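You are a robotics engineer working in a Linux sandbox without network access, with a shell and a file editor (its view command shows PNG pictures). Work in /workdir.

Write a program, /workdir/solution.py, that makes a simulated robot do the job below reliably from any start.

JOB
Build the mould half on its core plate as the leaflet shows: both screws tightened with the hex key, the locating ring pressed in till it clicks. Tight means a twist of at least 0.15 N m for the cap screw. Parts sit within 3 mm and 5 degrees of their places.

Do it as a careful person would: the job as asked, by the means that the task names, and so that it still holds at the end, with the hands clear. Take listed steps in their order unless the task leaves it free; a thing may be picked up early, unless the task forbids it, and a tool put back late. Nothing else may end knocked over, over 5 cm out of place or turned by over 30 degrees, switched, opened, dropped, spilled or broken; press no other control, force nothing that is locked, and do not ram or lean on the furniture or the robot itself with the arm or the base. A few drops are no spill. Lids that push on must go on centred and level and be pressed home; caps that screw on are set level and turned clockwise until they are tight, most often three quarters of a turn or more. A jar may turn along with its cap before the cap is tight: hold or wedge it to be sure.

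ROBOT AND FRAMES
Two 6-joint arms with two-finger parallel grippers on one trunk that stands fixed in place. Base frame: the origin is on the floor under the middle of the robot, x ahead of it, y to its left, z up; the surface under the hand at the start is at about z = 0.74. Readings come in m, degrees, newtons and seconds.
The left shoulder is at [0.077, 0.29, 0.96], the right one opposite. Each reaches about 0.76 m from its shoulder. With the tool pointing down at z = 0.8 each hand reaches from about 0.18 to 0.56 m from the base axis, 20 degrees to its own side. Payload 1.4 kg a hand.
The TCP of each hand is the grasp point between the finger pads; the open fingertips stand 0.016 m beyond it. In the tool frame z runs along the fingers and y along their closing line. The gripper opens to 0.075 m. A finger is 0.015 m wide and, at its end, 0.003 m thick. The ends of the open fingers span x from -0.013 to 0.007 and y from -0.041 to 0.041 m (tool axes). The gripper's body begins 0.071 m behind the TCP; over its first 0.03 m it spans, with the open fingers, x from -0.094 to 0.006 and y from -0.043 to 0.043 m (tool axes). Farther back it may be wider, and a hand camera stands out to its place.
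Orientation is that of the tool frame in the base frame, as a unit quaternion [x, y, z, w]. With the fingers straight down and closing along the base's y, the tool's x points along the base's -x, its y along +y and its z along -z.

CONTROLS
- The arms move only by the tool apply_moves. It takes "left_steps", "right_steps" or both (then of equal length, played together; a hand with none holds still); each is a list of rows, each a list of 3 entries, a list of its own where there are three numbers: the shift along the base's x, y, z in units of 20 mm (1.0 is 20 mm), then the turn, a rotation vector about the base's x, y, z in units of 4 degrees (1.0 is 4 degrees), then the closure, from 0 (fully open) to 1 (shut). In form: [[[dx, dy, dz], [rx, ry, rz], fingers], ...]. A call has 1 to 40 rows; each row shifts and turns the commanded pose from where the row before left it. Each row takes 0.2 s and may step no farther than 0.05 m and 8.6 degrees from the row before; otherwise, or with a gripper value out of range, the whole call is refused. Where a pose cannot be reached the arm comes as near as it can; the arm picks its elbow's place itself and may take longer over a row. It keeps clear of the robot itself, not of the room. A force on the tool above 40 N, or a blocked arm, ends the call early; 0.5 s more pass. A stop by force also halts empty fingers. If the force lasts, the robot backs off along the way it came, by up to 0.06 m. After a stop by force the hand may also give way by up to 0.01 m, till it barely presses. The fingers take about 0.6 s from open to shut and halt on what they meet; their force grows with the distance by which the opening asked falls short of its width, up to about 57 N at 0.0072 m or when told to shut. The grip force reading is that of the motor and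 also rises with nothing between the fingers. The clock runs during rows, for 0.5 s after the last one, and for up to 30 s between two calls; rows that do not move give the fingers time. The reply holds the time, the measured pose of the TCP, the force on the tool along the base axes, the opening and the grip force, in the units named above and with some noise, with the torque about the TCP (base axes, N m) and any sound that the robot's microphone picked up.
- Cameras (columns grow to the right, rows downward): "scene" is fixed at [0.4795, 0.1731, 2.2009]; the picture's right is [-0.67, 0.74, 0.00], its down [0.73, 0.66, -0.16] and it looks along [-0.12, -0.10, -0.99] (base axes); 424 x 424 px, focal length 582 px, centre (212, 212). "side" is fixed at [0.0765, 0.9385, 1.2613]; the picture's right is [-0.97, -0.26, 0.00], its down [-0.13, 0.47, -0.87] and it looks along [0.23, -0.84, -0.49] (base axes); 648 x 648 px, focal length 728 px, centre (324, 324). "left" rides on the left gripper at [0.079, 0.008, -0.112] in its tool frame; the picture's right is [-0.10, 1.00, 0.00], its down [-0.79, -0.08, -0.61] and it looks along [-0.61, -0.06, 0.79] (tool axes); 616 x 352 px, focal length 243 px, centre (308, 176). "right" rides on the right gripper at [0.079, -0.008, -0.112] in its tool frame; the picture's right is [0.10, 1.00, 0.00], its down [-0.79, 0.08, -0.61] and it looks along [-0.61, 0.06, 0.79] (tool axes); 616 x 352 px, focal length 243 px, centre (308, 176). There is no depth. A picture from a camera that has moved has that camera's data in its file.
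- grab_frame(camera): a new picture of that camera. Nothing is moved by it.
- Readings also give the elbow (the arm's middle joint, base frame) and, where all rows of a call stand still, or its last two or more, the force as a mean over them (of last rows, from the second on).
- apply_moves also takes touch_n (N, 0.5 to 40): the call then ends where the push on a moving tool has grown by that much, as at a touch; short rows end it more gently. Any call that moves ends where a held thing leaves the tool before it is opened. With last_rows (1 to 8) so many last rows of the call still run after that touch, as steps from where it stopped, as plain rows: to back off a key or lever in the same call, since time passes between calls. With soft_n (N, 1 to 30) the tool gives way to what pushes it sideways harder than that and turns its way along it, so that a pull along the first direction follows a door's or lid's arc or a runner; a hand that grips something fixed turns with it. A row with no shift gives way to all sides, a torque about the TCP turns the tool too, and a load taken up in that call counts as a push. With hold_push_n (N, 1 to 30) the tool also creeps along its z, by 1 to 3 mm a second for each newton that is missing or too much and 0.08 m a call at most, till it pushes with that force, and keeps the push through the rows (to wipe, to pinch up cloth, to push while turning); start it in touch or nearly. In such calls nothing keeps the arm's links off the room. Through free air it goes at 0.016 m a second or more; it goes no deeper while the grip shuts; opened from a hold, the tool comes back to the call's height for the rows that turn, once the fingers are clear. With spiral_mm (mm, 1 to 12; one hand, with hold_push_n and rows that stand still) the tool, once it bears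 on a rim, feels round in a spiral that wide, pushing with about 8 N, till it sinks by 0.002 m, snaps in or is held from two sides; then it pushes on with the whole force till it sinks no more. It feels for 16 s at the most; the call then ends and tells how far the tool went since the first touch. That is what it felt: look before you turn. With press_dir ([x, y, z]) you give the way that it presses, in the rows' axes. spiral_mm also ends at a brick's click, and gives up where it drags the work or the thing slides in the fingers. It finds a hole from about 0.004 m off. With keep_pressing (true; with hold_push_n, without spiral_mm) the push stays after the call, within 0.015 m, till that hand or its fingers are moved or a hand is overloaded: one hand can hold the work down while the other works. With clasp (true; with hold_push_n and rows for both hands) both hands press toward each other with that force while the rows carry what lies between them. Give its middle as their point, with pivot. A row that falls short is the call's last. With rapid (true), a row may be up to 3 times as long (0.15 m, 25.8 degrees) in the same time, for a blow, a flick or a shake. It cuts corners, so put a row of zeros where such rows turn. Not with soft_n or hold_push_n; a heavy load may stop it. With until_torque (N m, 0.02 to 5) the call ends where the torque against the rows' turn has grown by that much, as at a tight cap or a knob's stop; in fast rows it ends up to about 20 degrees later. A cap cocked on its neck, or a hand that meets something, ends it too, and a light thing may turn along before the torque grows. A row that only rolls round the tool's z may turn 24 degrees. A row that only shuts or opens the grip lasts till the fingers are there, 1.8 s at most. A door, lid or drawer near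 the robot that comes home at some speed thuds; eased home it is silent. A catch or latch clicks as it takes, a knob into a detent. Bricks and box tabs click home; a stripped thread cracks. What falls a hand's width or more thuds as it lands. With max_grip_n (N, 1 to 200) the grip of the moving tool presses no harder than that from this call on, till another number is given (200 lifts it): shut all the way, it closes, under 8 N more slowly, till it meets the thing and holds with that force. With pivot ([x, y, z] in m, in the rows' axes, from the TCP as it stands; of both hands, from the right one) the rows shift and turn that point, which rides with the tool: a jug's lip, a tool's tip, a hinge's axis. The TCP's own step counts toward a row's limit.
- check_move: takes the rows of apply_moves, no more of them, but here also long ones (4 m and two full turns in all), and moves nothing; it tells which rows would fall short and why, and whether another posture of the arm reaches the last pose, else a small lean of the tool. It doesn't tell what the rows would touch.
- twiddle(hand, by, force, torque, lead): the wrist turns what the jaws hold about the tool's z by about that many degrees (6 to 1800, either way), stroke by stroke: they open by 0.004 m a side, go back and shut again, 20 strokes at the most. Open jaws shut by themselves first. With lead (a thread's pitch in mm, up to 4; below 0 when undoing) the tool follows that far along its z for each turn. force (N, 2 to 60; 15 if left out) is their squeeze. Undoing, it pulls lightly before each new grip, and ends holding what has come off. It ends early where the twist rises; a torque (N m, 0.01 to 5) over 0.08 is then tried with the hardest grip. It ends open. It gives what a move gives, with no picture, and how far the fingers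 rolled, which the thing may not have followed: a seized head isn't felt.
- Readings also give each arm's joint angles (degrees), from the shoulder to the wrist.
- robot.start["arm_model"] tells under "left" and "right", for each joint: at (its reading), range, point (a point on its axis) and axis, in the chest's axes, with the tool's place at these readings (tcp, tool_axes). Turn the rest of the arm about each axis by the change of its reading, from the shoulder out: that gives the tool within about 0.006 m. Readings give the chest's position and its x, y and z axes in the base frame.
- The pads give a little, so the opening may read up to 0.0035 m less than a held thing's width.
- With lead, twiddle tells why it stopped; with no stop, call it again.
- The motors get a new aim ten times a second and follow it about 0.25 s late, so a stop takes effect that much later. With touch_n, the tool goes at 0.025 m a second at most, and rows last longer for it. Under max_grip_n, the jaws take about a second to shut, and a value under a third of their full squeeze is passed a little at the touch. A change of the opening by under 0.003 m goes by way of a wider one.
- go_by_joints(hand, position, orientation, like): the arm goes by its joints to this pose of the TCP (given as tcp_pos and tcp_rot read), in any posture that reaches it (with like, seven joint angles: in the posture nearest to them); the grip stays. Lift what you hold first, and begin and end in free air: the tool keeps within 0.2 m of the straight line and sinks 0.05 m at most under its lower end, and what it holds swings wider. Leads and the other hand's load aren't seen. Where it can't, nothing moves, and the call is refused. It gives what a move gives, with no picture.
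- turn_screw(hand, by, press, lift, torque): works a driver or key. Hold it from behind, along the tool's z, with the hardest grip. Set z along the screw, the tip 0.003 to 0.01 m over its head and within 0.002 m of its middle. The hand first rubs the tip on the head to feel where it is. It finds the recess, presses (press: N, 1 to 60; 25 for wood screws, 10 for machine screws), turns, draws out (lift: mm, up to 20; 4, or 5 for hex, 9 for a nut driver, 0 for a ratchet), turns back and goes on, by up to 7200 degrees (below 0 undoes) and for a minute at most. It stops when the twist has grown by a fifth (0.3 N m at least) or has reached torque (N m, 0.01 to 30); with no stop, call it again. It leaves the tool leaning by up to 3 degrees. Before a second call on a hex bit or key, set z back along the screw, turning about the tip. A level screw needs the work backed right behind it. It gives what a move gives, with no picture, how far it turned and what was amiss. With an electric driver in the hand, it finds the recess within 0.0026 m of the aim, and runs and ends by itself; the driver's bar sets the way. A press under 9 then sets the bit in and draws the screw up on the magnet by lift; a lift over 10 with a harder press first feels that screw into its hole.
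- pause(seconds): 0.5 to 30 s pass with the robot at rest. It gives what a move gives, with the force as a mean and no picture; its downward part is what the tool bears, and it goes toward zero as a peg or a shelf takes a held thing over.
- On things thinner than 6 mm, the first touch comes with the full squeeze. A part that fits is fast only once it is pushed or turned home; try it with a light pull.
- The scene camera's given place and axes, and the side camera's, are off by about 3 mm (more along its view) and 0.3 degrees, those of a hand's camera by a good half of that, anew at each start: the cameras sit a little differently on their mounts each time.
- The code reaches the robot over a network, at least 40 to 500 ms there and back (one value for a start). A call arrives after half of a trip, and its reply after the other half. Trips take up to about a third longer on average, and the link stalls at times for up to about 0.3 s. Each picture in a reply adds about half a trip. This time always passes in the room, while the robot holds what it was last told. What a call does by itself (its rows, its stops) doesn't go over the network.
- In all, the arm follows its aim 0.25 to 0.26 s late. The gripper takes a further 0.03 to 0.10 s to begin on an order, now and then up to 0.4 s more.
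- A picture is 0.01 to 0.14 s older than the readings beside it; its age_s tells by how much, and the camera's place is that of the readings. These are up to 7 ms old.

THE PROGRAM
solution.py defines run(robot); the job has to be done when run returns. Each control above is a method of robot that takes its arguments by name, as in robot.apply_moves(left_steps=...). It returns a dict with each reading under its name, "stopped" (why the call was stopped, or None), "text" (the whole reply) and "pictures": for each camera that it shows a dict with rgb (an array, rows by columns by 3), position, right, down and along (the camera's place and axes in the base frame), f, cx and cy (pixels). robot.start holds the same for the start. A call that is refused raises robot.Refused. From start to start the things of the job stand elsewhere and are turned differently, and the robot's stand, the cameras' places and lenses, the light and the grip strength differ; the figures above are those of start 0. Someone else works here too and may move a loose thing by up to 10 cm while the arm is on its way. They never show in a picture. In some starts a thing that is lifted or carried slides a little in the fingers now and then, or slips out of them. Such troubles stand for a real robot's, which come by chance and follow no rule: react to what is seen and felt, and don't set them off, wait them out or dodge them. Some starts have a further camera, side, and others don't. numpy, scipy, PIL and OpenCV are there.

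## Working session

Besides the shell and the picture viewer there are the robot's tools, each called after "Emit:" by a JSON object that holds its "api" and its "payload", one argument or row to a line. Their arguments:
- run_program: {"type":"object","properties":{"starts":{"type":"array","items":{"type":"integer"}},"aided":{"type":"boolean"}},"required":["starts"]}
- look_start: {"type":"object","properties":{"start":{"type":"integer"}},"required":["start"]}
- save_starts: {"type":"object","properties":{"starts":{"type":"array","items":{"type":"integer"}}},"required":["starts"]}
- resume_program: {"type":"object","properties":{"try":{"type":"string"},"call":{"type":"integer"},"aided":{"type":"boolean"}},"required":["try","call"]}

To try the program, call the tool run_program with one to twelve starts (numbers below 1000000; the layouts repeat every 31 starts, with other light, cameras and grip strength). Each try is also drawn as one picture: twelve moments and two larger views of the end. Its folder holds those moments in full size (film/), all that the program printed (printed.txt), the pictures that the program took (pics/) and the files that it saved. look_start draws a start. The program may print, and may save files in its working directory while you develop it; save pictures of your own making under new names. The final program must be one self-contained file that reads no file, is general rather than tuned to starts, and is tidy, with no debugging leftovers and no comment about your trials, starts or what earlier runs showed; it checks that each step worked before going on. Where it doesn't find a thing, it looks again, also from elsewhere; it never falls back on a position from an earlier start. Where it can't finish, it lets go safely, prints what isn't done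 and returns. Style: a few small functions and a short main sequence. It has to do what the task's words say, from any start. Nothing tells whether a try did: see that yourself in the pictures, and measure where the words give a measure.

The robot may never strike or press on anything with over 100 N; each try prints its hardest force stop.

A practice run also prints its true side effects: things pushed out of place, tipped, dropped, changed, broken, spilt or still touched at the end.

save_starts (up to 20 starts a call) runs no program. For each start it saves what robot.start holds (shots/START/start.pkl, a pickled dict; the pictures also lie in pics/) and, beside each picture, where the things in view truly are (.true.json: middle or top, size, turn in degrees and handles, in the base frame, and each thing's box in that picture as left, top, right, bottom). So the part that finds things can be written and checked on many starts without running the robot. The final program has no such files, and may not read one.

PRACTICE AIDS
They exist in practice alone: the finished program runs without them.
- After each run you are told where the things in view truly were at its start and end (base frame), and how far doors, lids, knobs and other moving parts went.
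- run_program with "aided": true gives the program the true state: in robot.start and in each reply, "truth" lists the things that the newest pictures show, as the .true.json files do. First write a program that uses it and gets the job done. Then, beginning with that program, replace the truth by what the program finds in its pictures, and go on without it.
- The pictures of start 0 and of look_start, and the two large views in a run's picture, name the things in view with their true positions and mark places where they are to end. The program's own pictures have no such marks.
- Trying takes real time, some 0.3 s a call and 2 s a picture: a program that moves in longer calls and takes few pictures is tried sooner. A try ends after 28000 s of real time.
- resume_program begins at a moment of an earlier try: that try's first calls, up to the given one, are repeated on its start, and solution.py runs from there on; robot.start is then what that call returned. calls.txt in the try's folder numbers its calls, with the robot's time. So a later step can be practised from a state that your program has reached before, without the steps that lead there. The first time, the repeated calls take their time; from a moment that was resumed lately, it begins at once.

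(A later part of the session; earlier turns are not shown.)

View /workdir/v/tops0.png

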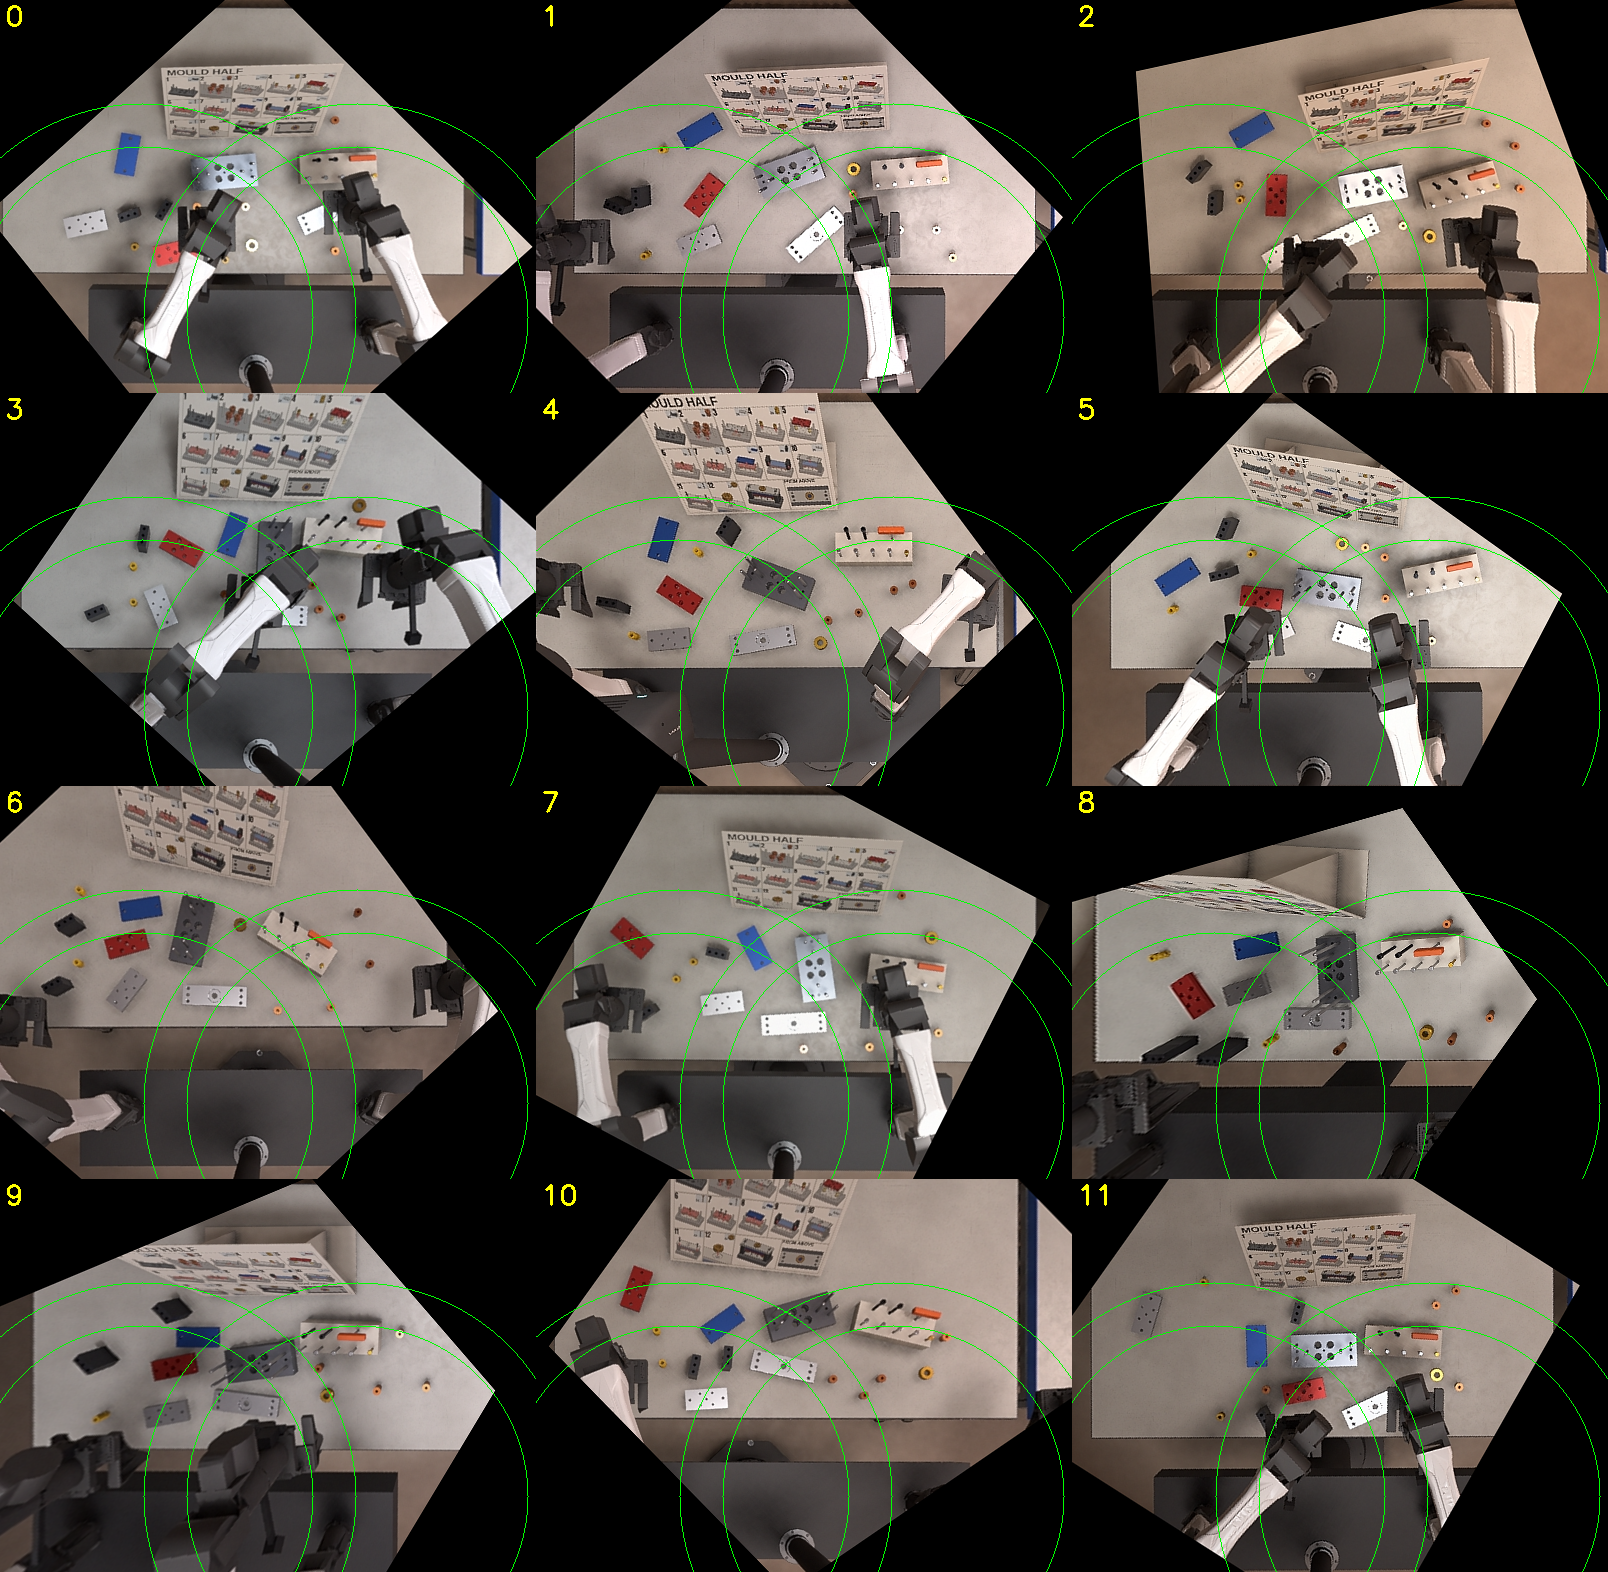

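View /workdir/v/tops1.png

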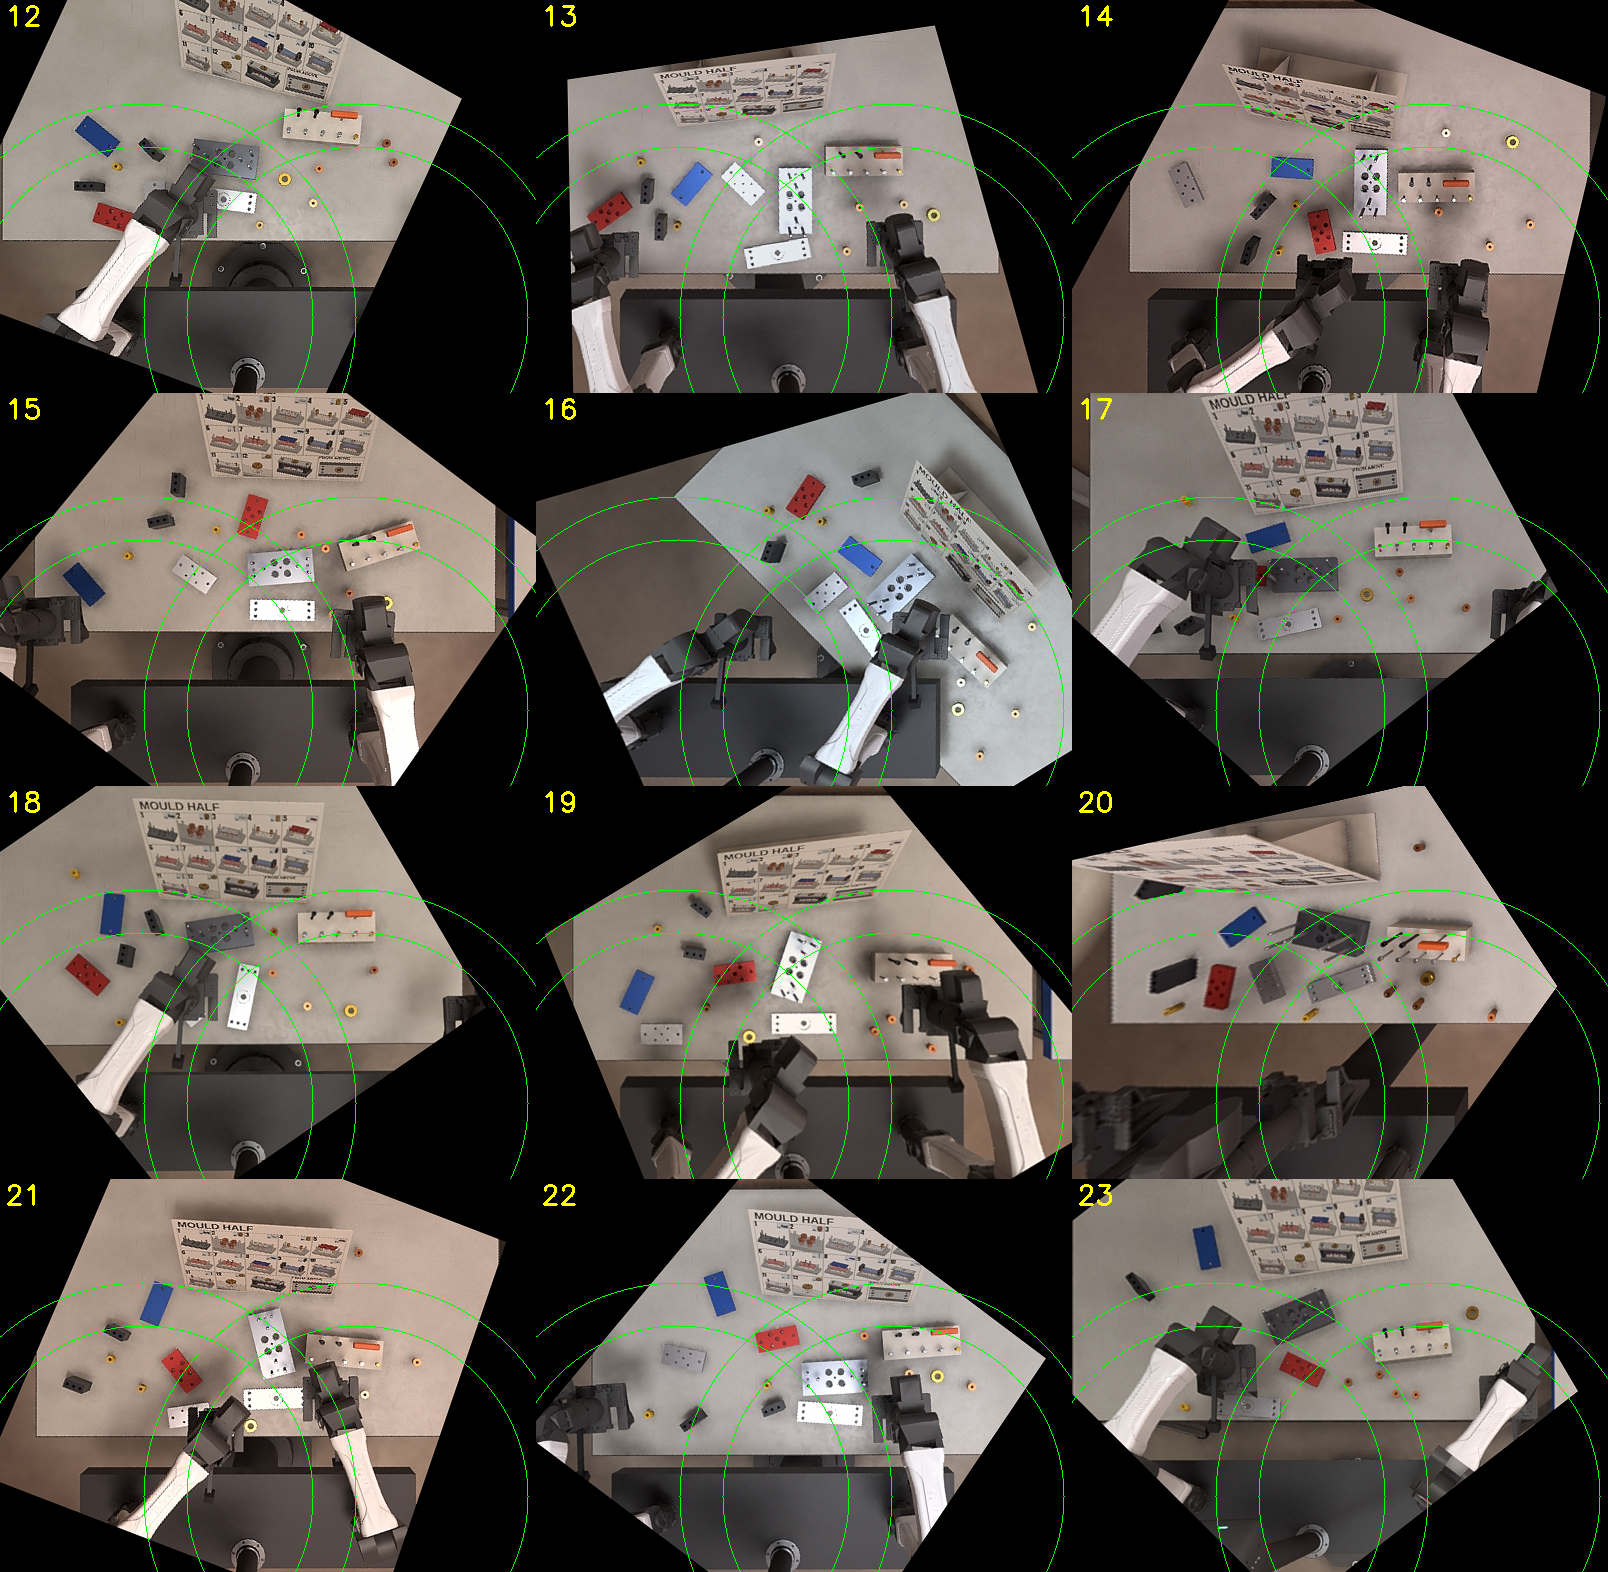

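View /workdir/v/tops2.png

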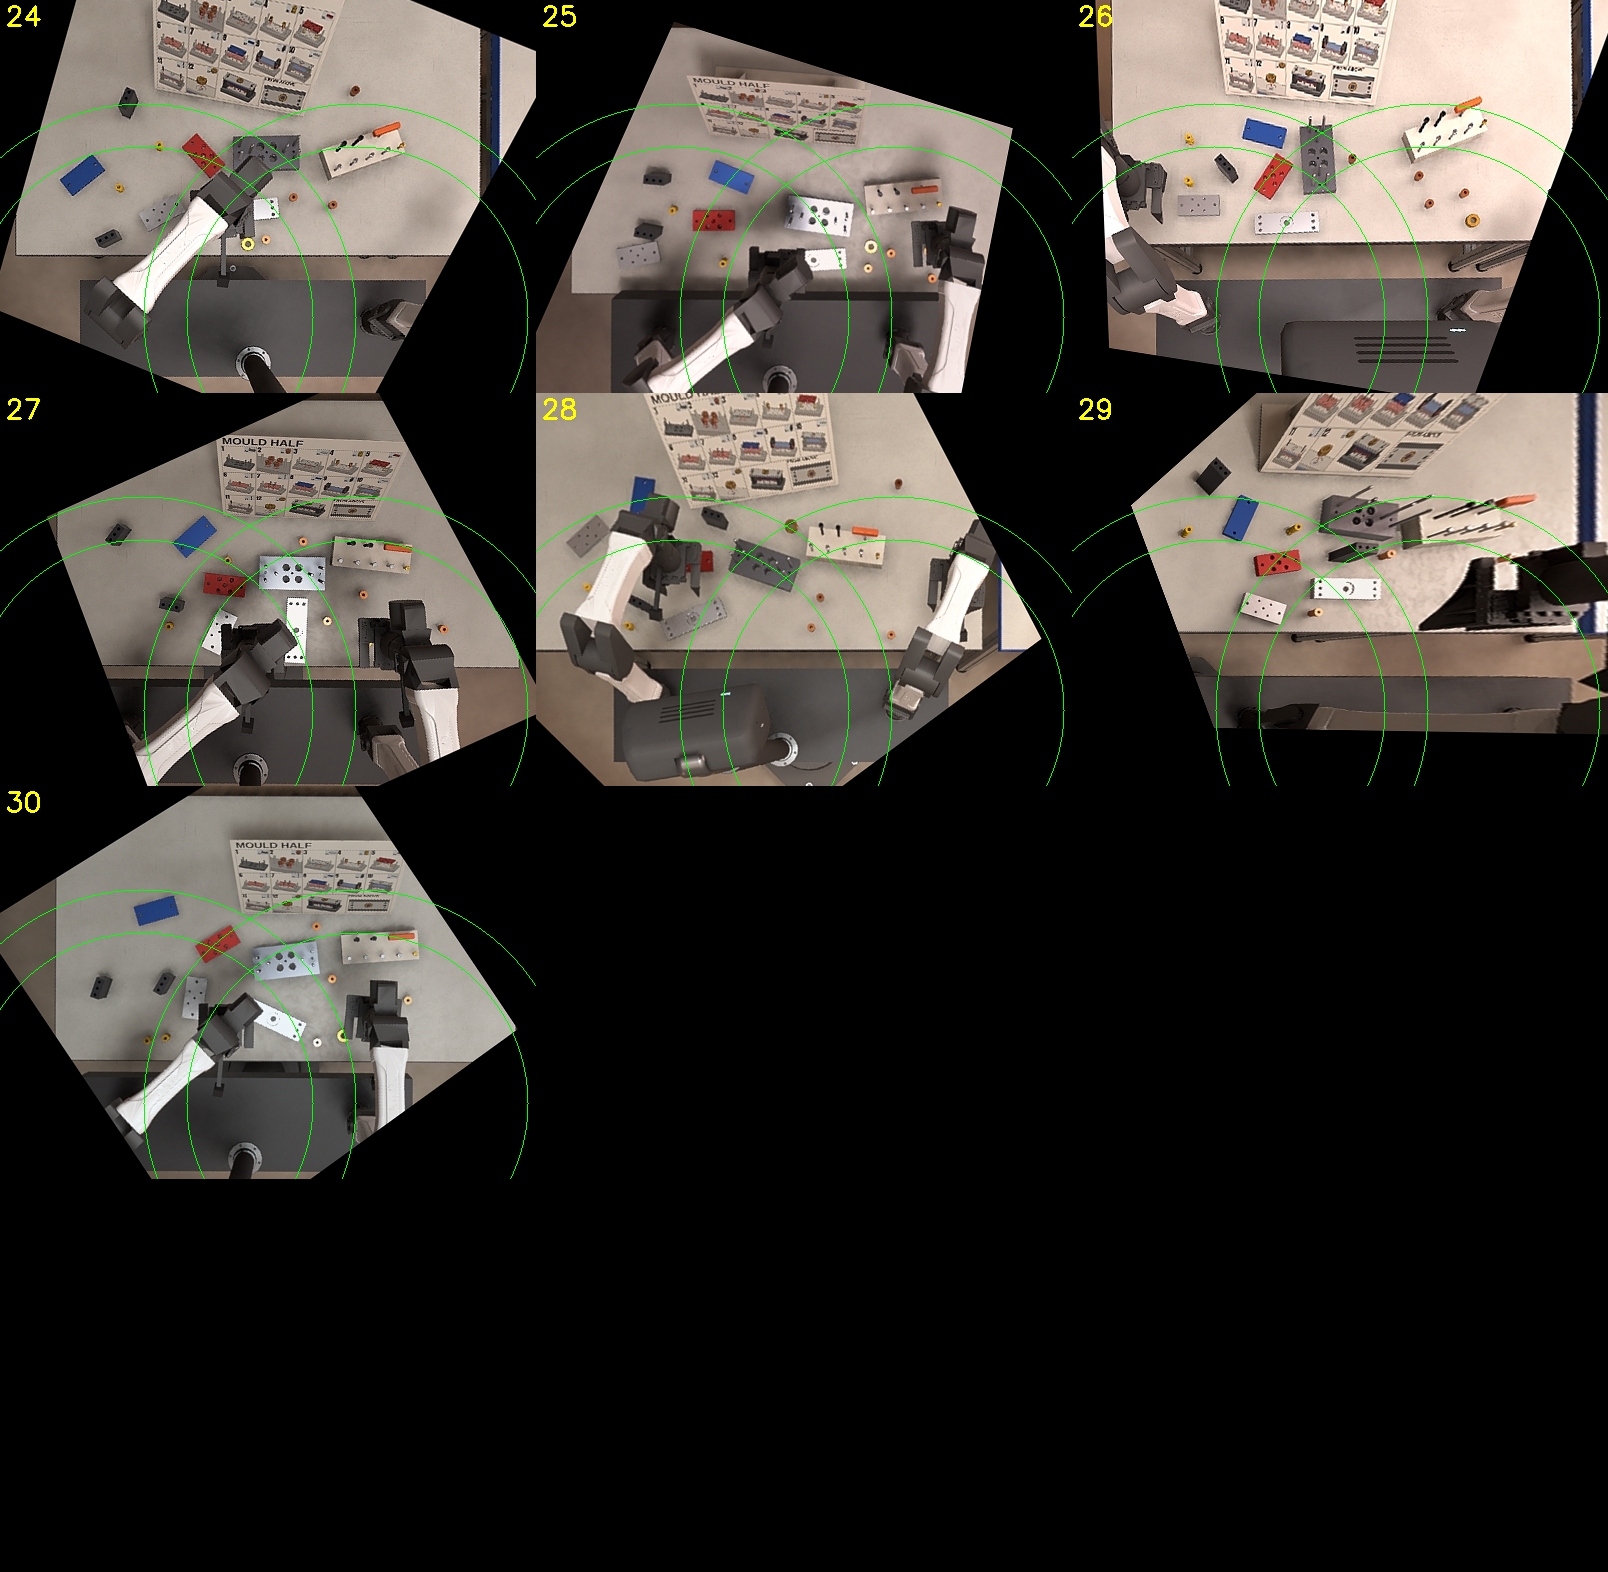

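```bash
cd /workdir; cat > exlib.py <<'E'
import numpy as np, pickle, time, os
from scipy.spatial.transform import Rotation as Rot
LOG=[]
class Ex:
    def __init__(s,robot):
        s.r=robot; s.last=robot.start; s.grip={'left':0.,'right':0.}; LOG.append(('start',{},robot.start))
    def call(s,name,**kw):
        t=time.time()
        out=getattr(s.r,name)(**kw)
        LOG.append((name,kw,out))
        if 'left_tcp_pos' in out: s.last=out
        s.dt=time.time()-t
        return out
    def pose(s,h): return np.array(s.last[h+'_tcp_pos']),Rot.from_quat(s.last[h+'_tcp_rot'])
    def rel(s,h,d,w=(0,0,0),step=.03,ang=7,still=0,n=None,**kw):
        d=np.array(d,float); w=np.array(w,float)
        n=n or int(max(1,np.ceil(np.linalg.norm(d)/step),np.ceil(np.linalg.norm(w)/ang)))
        rows=[[(d/n/.02).tolist(),(w/n/4).tolist(),s.grip[h]]]*n+[[[0,0,0],[0,0,0],s.grip[h]]]*still
        return s.call('apply_moves',**{h+'_steps':rows},**kw)
    def go(s,h,p,R,**kw):
        p0,R0=s.pose(h)
        o=s.rel(h,np.array(p)-p0,(R*R0.inv()).as_rotvec(degrees=True),**kw)
        p1,R1=s.pose(h)
        print(h,'go err',((p1-p)*1e3).round(1),(R1*R.inv()).as_rotvec(degrees=True).round(2),'F',o[h+'_ft_force'],'stop',o['stopped'],'t',o['time'],'real %.1f'%s.dt,list(o.get('pictures',{})))
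        return o
    def pic(s,c):
        o=s.call('grab_frame',camera=c); print('pic',c,'real %.1f'%s.dt); return o
    def save(s): pickle.dump(LOG,open('log.pkl','wb'))
def down(yaw=0,tilt=0):
    return Rot.from_euler('z',yaw,degrees=True)*Rot.from_euler('y',180-tilt,degrees=True)
E
cat exlib.py > solution.py; cat >> solution.py <<'E'
def run(robot):
    e=Ex(robot)
    print(os.getcwd())
    try:
        o=e.pic('scene'); print(o['text']); print(o.keys())
        o=e.go('left',[.42,.1,.95],down(0,0)); print(o['text']); print(o.keys())
        e.go('left',[.42,.1,.95],down(0,0))
        e.go('left',[.42,.1,.95],down(0,0))
        e.pic('left')
        for p,t in (([.60,.22,.87],35),([.60,.10,.87],35),([.60,0,.87],40),([.67,.22,.95],45),([.67,.10,.95],45),([.66,0,.95],50)):
            e.go('left',p,down(-5,t)); e.pic('left')
        e.go('left',[.42,.03,.9],down(-40,0)); e.pic('left')
        e.go('left',[.42,.03,.87],down(-110,0)); e.pic('left')
        e.go('left',[.46,.0,.87],down(-40,25)); e.pic('left')
        e.go('left',[.3,.4,.96],down(0,0))
        e.go('right',[.45,-.2,.96],down(0,20))
        for p,t in (([.60,-.08,.87],35),([.68,-.08,.95],45)):
            e.go('right',p,down(5,t)); e.pic('right')
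        e.go('right',[.52,-.24,.92],down(0,20)); e.pic('right')
        e.go('right',[.48,-.24,.87],down(0,10)); o=e.pic('right')
        print(o.get('truth'))
    finally: e.save()
E
```

```text
(no output)
```

Emit:
{"api": "run_program", "payload": {
  "starts": [4],
  "aided": true
}}

```text
start 4: the program ran to its end; ended at 44 s after 33 calls; force stops 0; side effects: none; picture: runs/004_start4/film.png
truly, at the start (base frame, m): core plate middle [0.414, 0.01, 0.787], turned -110.0 degrees; support plate middle [0.262, 0.319, 0.745], turned 95.0 degrees; pin retainer middle [0.385, 0.289, 0.746], turned 57.0 degrees; ejector plate middle [0.541, 0.335, 0.744], turned 164.0 degrees; clamp plate middle [0.258, 0.057, 0.746], turned -80.0 degrees; core insert middle [0.311, -0.127, 0.751], turned -83.0 degrees; ejector pin middle [0.482, -0.166, 0.78], turned -90.0 degrees; core insert middle [0.331, -0.212, 0.751], turned 108.0 degrees; ejector pin middle [0.482, -0.211, 0.78], turned -90.0 degrees; core insert middle [0.393, -0.31, 0.751], turned -105.0 degrees; ejector pin middle [0.482, -0.256, 0.78], turned -90.0 degrees; core insert middle [0.411, -0.362, 0.751], turned 135.0 degrees; ejector pin middle [0.482, -0.301, 0.78], turned -90.0 degrees; sprue puller middle [0.482, -0.346, 0.774], turned -90.0 degrees; return spring middle [0.27, 0.413, 0.753], turned 30.0 degrees; spacer block middle [0.552, 0.141, 0.771], turned -120.0 degrees
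truly, at the end (base frame, m): core plate middle [0.414, 0.01, 0.787], turned -110.0 degrees; support plate middle [0.262, 0.319, 0.745], turned 95.0 degrees; pin retainer middle [0.385, 0.289, 0.746], turned 57.0 degrees; ejector plate middle [0.541, 0.335, 0.744], turned 164.0 degrees; clamp plate middle [0.258, 0.057, 0.746], turned -80.0 degrees; core insert middle [0.311, -0.127, 0.751], turned -83.0 degrees; ejector pin middle [0.482, -0.166, 0.78], turned -90.0 degrees; core insert middle [0.331, -0.212, 0.751], turned 108.0 degrees; ejector pin middle [0.482, -0.211, 0.78], turned -90.0 degrees; core insert middle [0.393, -0.31, 0.751], turned -105.0 degrees; ejector pin middle [0.482, -0.256, 0.78], turned -90.0 degrees; core insert middle [0.411, -0.362, 0.751], turned 135.0 degrees; ejector pin middle [0.482, -0.301, 0.78], turned -90.0 degrees; sprue puller middle [0.482, -0.346, 0.774], turned -90.0 degrees; return spring middle [0.27, 0.413, 0.753], turned 30.0 degrees; spacer block middle [0.552, 0.141, 0.771], turned -120.0 degrees
-0.45 -0.04 -0.08] F [5.0, 1.8, 1.3] stop None t 41.4 real 1.8 []
pic right real 0.6
right go err [-0.7 -1.9  4.1] [-0.03 -0.21  0.34] F [4.3, -0.1, 0.3] stop None t 43.1 real 1.3 []
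pic right real 0.8
[{'name': 'core plate', 'centre': [0.414, 0.01, 0.787], 'size': [0.18, 0.09, 0.094], 'yaw': -110.0, 'tilt': 0, 'foot_top_z': [0.74, 0.834]}, {'name': 'support plate', 'centre': [0.262, 0.319, 0.745], 'size': [0.116, 0.056, 0.01], 'yaw': 95.0, 'tilt': 0, 'foot_top_z': [0.74, 0.75]}, {'name': 'pin retainer', 'centre': [0.385, 0.289, 0.746], 'size': [0.116, 0.056, 0.012], 'yaw': 57.0, 'tilt': 0, 'foot_top_z': [0.74, 0.752]}, {'name': 'ejector plate', 'centre': [0.541, 0.335, 0.744], 'size': [0.116, 0.056, 0.009], 'yaw': 164.0, 'tilt': 0, 'foot_top_z': [0.74, 0.749]}, {'name': 'clamp plate', 'centre': [0.258, 0.057, 0.746], 'size': [0.18, 0.056, 0.012], 'yaw': -80.0, 'tilt': 0, 'foot_top_z': [0.74, 0.752]}, {'name': 'core insert', 'centre': [0.311, -0.127, 0.751], 'size': [0.022, 0.022, 0.023], 'yaw': -83.0, 'tilt': 0, 'foot_top_z': [0.74, 0.763]}, {'name': 'ejector pin', 'centre': [0.482, -0.166, 0.78], 'size': [0.012, 0.012, 0.069], 'yaw': -90.0, 'tilt': 0, 'foot_top_z': [0.746, 0.815]}, {'name': 'core insert', 'centre': [0.331, -0.212, 0.751], 'size': [0.022, 0.022, 0.023], 'yaw': 108.0, 'tilt': 0, 'foot_top_z': [0.74, 0.763]}, {'name': 'ejector pin', 'centre': [0.482, -0.211, 0.78], 'size': [0.012, 0.012, 0.069], 'yaw': -90.0, 'tilt': 0, 'foot_top_z': [0.746, 0.815]}, {'name': 'core insert', 'centre': [0.393, -0.31, 0.751], 'size': [0.022, 0.022, 0.023], 'yaw': -105.0, 'tilt': 0, 'foot_top_z': [0.74, 0.763]}, {'name': 'ejector pin', 'centre': [0.482, -0.256, 0.78], 'size': [0.012, 0.012, 0.069], 'yaw': -90.0, 'tilt': 0, 'foot_top_z': [0.746, 0.815]}, {'name': 'core insert', 'centre': [0.411, -0.362, 0.751], 'size': [0.022, 0.022, 0.023], 'yaw': 135.0, 'tilt': 0, 'foot_top_z': [0.74, 0.763]}, {'name': 'ejector pin', 'centre': [0.482, -0.301, 0.78], 'size':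 [0.012, 0.012, 0.069], 'yaw': -90.0, 'tilt': 0, 'foot_top_z': [0.746, 0.815]}, {'name': 'sprue puller', 'centre': [0.482, -0.346, 0.774], 'size': [0.012, 0.012, 0.057], 'yaw': -90.0, 'tilt': 0, 'foot_top_z': [0.746, 0.803]}, {'name': 'return spring', 'centre': [0.27, 0.413, 0.753], 'size': [0.02, 0.019, 0.026], 'yaw': 30.0, 'tilt': 0, 'foot_top_z': [0.74, 0.766]}, {'name': 'spacer block', 'centre': [0.552, 0.141, 0.771], 'size': [0.024, 0.056, 0.062], 'yaw': -120.0, 'tilt': 0, 'foot_top_z': [0.74, 0.802]}]
```

```bash
cd /workdir; ls -R runs/004_start4 | head -80; cut -c1-400 runs/004_start4/printed.txt; cat runs/004_start4/calls.txt | head
```

```text
runs/004_start4:
calls.txt
film
film.png
log.pkl
pics
printed.txt
solution.py

runs/004_start4/film:
00_0s.png
01_0s.png
02_5s.png
03_5s.png
04_12s.png
05_17s.png
06_24s.png
07_32s.png
08_37s.png
09_37s.png
10_43s.png
11_44s.png

runs/004_start4/pics:
000_left.json
000_left.png
000_right.json
000_right.png
000_scene.json
000_scene.png
000_side.json
000_side.png
001_scene.json
001_scene.png
006_left.json
006_left.png
008_left.json
008_left.png
010_left.json
010_left.png
013_left.json
013_left.png
015_left.json
015_left.png
017_left.json
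017_left.png
020_left.json
020_left.png
022_left.json
022_left.png
025_left.json
025_left.png
027_left.json
027_left.png
033_right.json
033_right.png
035_right.json
035_right.png
037_right.json
037_right.png
040_right.json
040_right.png
/workdir/runs/004_start4
pic scene real 0.6
taken
dict_keys(['stopped', 'text', 'taken', 'truth', 'pictures'])
left go err [-1.6  2.4  1.1] [-0.23  0.   -0.  ] F [-5.0, 3.0, -1.2] stop None t 3.5 real 1.7 []
time: 3.5
left_tcp_pos: [0.4184, 0.1024, 0.9511]
left_tcp_rot: [0.0, 1.0, -0.002, 0.0]
left_ft_force: [-5.0, 3.0, -1.2]
left_moment: [0.03, 0.0, -0.05]
left_gripper_width: 0.0749
left_finger_force: 0.0
left_joint angles: [26.1, 42.5, 0.0, 52.9, 84.5, 89.8, 26.1]
left_elbow: [0.2403, 0.215, 1.1547]
right_tcp_pos: [0.2445, -0.4872, 0.9635]
right_tcp_rot: [0.001, 1.0, -0.006, 0.0]
right_ft_force: [-0.1, 0.1, 0.0]
right_moment: [0.0, 0.02, 0.0]
right_gripper_width: 0.0749
right_finger_force: 0.1
right_joint angles: [-39.0, 4.9, 0.0, 103.3, 71.4, 90.5, -38.9]
right_elbow: [0.0944, -0.3256, 1.2212]
left joints allow a turn about the tool's z of: [150.0, -90.0]
chest position: [-0.0002, -0.0001, 0.9601]
chest axes: [[1.0, 0.0, 0.0], [0.0, 1.0, 0.0], [0.0, 0.0, 1.0]]
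dict_keys(['stopped', 'text', 'time', 'left_tcp_pos', 'left_tcp_rot', 'left_ft_force', 'left_moment', 'left_gripper_width', 'left_finger_force', 'left_joint angles', 'left_elbow', 'right_tcp_pos', 'right_tcp_rot', 'right_ft_force', 'right_moment', 'right_gripper_width', 'right_finger_force', 'right_joint angles', 'right_elbow', "left joints allow a turn about the tool's z of", 'chest position', 'c
left go err [ 1.  -0.9 -0.3] [ 0.11 -0.23 -0.11] F [-2.7, 1.6, -1.1] stop None t 4.5 real 0.7 []
left go err [ 0.5  0.2 -0.3] [0.11 0.34 0.11] F [-5.8, 3.0, -2.4] stop None t 5.4 real 0.8 []
pic left real 0.8
left go err [-1.4 -2.8  6.3] [ 0.05 -0.42  0.21] F [1.2, 0.5, 1.8] stop None t 8.1 real 1.0 []
pic left real 0.7
left go err [ 0.8  2.4 -6.7] [-0.14  0.42 -0.22] F [-6.1, 2.7, -1.5] stop None t 10.0 real 0.7 []
pic left real 0.5
left go err [0.9 3.  2.3] [ 0.17 -0.03  0.18] F [-7.9, 5.4, -1.5] stop None t 11.9 real 0.8 []
pic left real 0.6
left go err [ 0.2 -6.3  0.3] [-0.15 -0.32  0.23] F [-0.5, -0.3, -0.6] stop None t 14.7 real 1.2 []
pic left real 0.6
left go err [-1.7 14.6  2.9] [-0.05 -0.58 -0.34] F [-4.8, 0.3, -0.3] stop None t 16.6 real 0.9 []
pic left real 0.6
left go err [ 3.8 85.7 -5.7] [ 0.49  3.88 -0.3 ] F [-1.2, 1.4, -0.8] stop None t 18.1 real 0.7 []
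pic left real 0.5
left go err [ 0.3 -0.3  6. ] [-0.06 -0.83  0.27] F [2.5, -2.3, 1.3] stop None t 21.0 real 1.3 []
pic left real 0.6
left go err [-0.9  0.3 -6.6] [1.14 0.38 0.46] F [1.7, -2.8, 0.3] stop None t 24.3 real 1.7 []
pic left real 0.7
left go err [-1.2 -2.7 -0.6] [ 0.42 -0.02 -0.76] F [-0.5, -0.9, -0.3] stop None t 27.5 real 1.5 []
pic left real 0.6
left go err [-0.9 -2.9  1.9] [ 0.34 -0.57  0.46] F [-2.3, -1.9, -1.3] stop None t 31.6 real 1.8 []
right go err [-0.7 -0.5 -0.3] [0.21 0.08 0.15] F [3.9, 0.0, 1.0] stop None t 34.8 real 1.9 []
right go err [-1.6 -1.5  2.6] [-0.15  0.3  -0.36] F [0.0, -0.2, 0.9] stop None t 37.2 real 1.2 []
pic right real 0.7
right go err [-31.1   4.4 -29.7] [0.07 3.23 0.18] F [-3.3, -1.6, 1.1] stop None t 38.9 real 1.1 []
pic right real 0.6
right go err [ 4.9 -1.9 -4.2] [-0.45 -0.04 -0.08] F [5.0, 1.8, 1.3] stop None t 41.4 real 1.8 []
pic right real 0.6
right go err [-0.7 -1.9  4.1] [-0.03 -0.21  0.34] F [4.3, -0.1, 0.3] stop None t 43.1 real 1.3 []
pic right real 0.8
[{'name': 'core plate', 'centre': [0.414, 0.01, 0.787], 'size': [0.18, 0.09, 0.094], 'yaw': -110.0, 'tilt': 0, 'foot_top_z': [0.74, 0.834]}, {'name': 'support plate', 'centre': [0.262, 0.319, 0.745], 'size': [0.116, 0.056, 0.01], 'yaw': 95.0, 'tilt': 0, 'foot_top_z': [0.74, 0.75]}, {'name': 'pin retainer', 'centre': [0.385, 0.289, 0.746], 'size': [0.116, 0.056, 0.012], 'yaw': 57.0, 'tilt': 0, 'foo
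1 0.1 s grab_frame
2 3.5 s apply_moves
3 4.5 s apply_moves
4 5.4 s apply_moves
5 5.7 s grab_frame
6 8.1 s apply_moves
7 8.3 s grab_frame
8 10.0 s apply_moves
9 10.2 s grab_frame
10 11.9 s apply_moves
```

View /workdir/runs/004_start4/film.png

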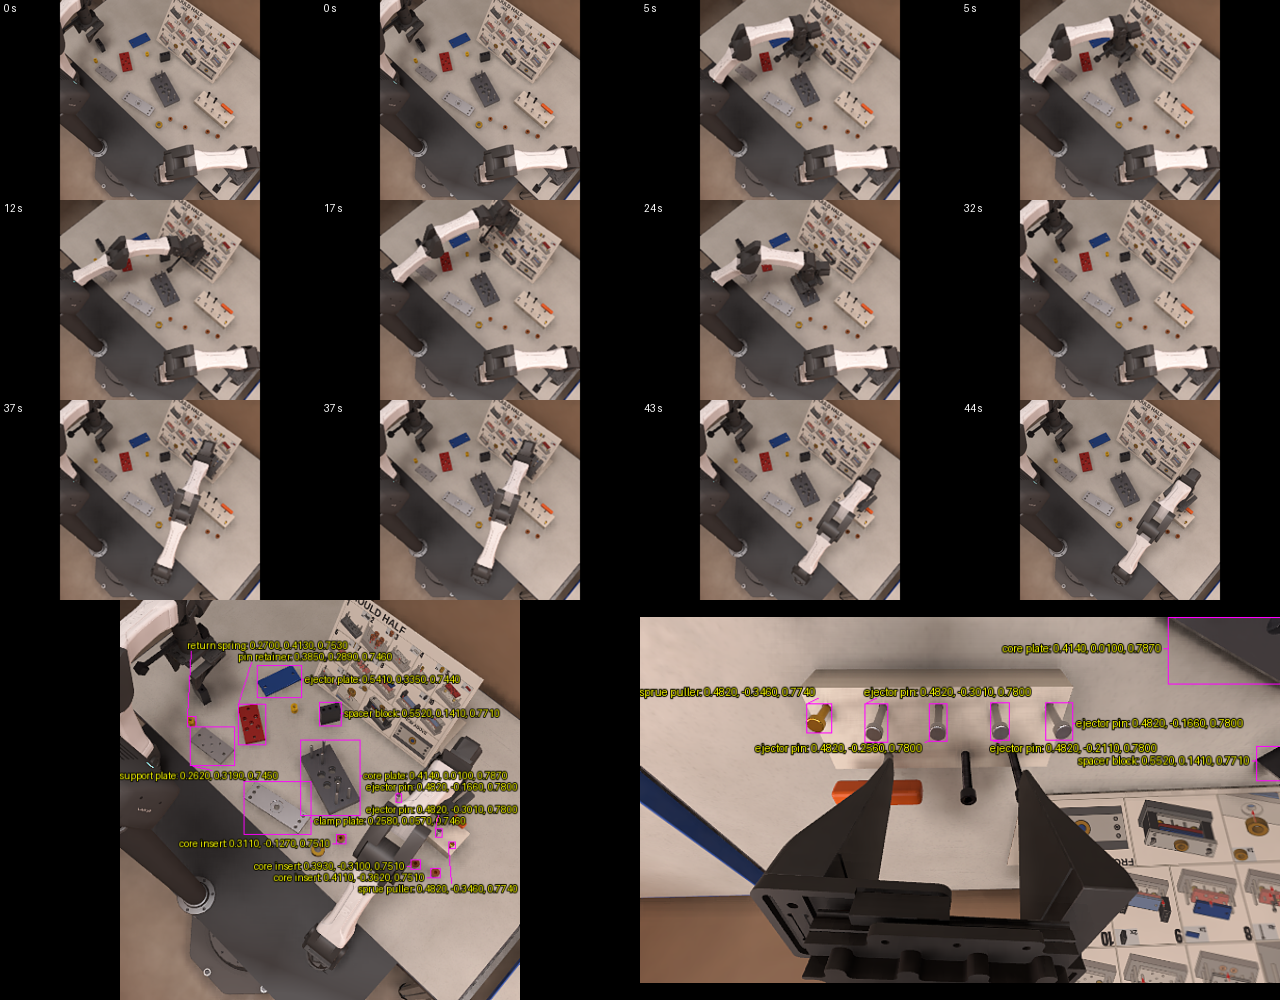

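```bash
cd /workdir; cat > mont.py <<'E'
import sys,cv2,numpy as np
def mont(files,out,cols=2,scale=1.5,rot=False,crop=None,gamma=1.0):
    ims=[]
    for f in files:
        im=cv2.imread(f) if isinstance(f,str) else f
        if crop: im=im[crop[1]:crop[3],crop[0]:crop[2]]
        if rot: im=im[::-1,::-1]
        if gamma!=1: im=(255*(im/255.)**gamma).astype('u1')
        im=cv2.resize(im,None,fx=scale,fy=scale,interpolation=cv2.INTER_CUBIC)
        if isinstance(f,str): cv2.putText(im,f.split('/')[-1][:-4],(3,14),0,.5,(0,255,255),1)
        ims.append(im)
    H=max(i.shape[0] for i in ims); W=max(i.shape[1] for i in ims)
    ims=[np.pad(i,((0,H-i.shape[0]),(0,W-i.shape[1]),(0,0))) for i in ims]
    while len(ims)%cols: ims.append(ims[0]*0)
    cv2.imwrite(out,np.vstack([np.hstack(ims[i:i+cols]) for i in range(0,len(ims),cols)]))
E
python3 -c "
from mont import *
d='runs/004_start4/pics/'
mont([d+x+'.png' for x in ('008_left','010_left','013_left','015_left','017_left','035_right')],'v/a.png',2,1.5,True)
mont([d+x+'.png' for x in ('022_left','025_left','027_left','037_right')],'v/b.png',2,1.5,False,gamma=.8)
"
```

```text
(no output)
```

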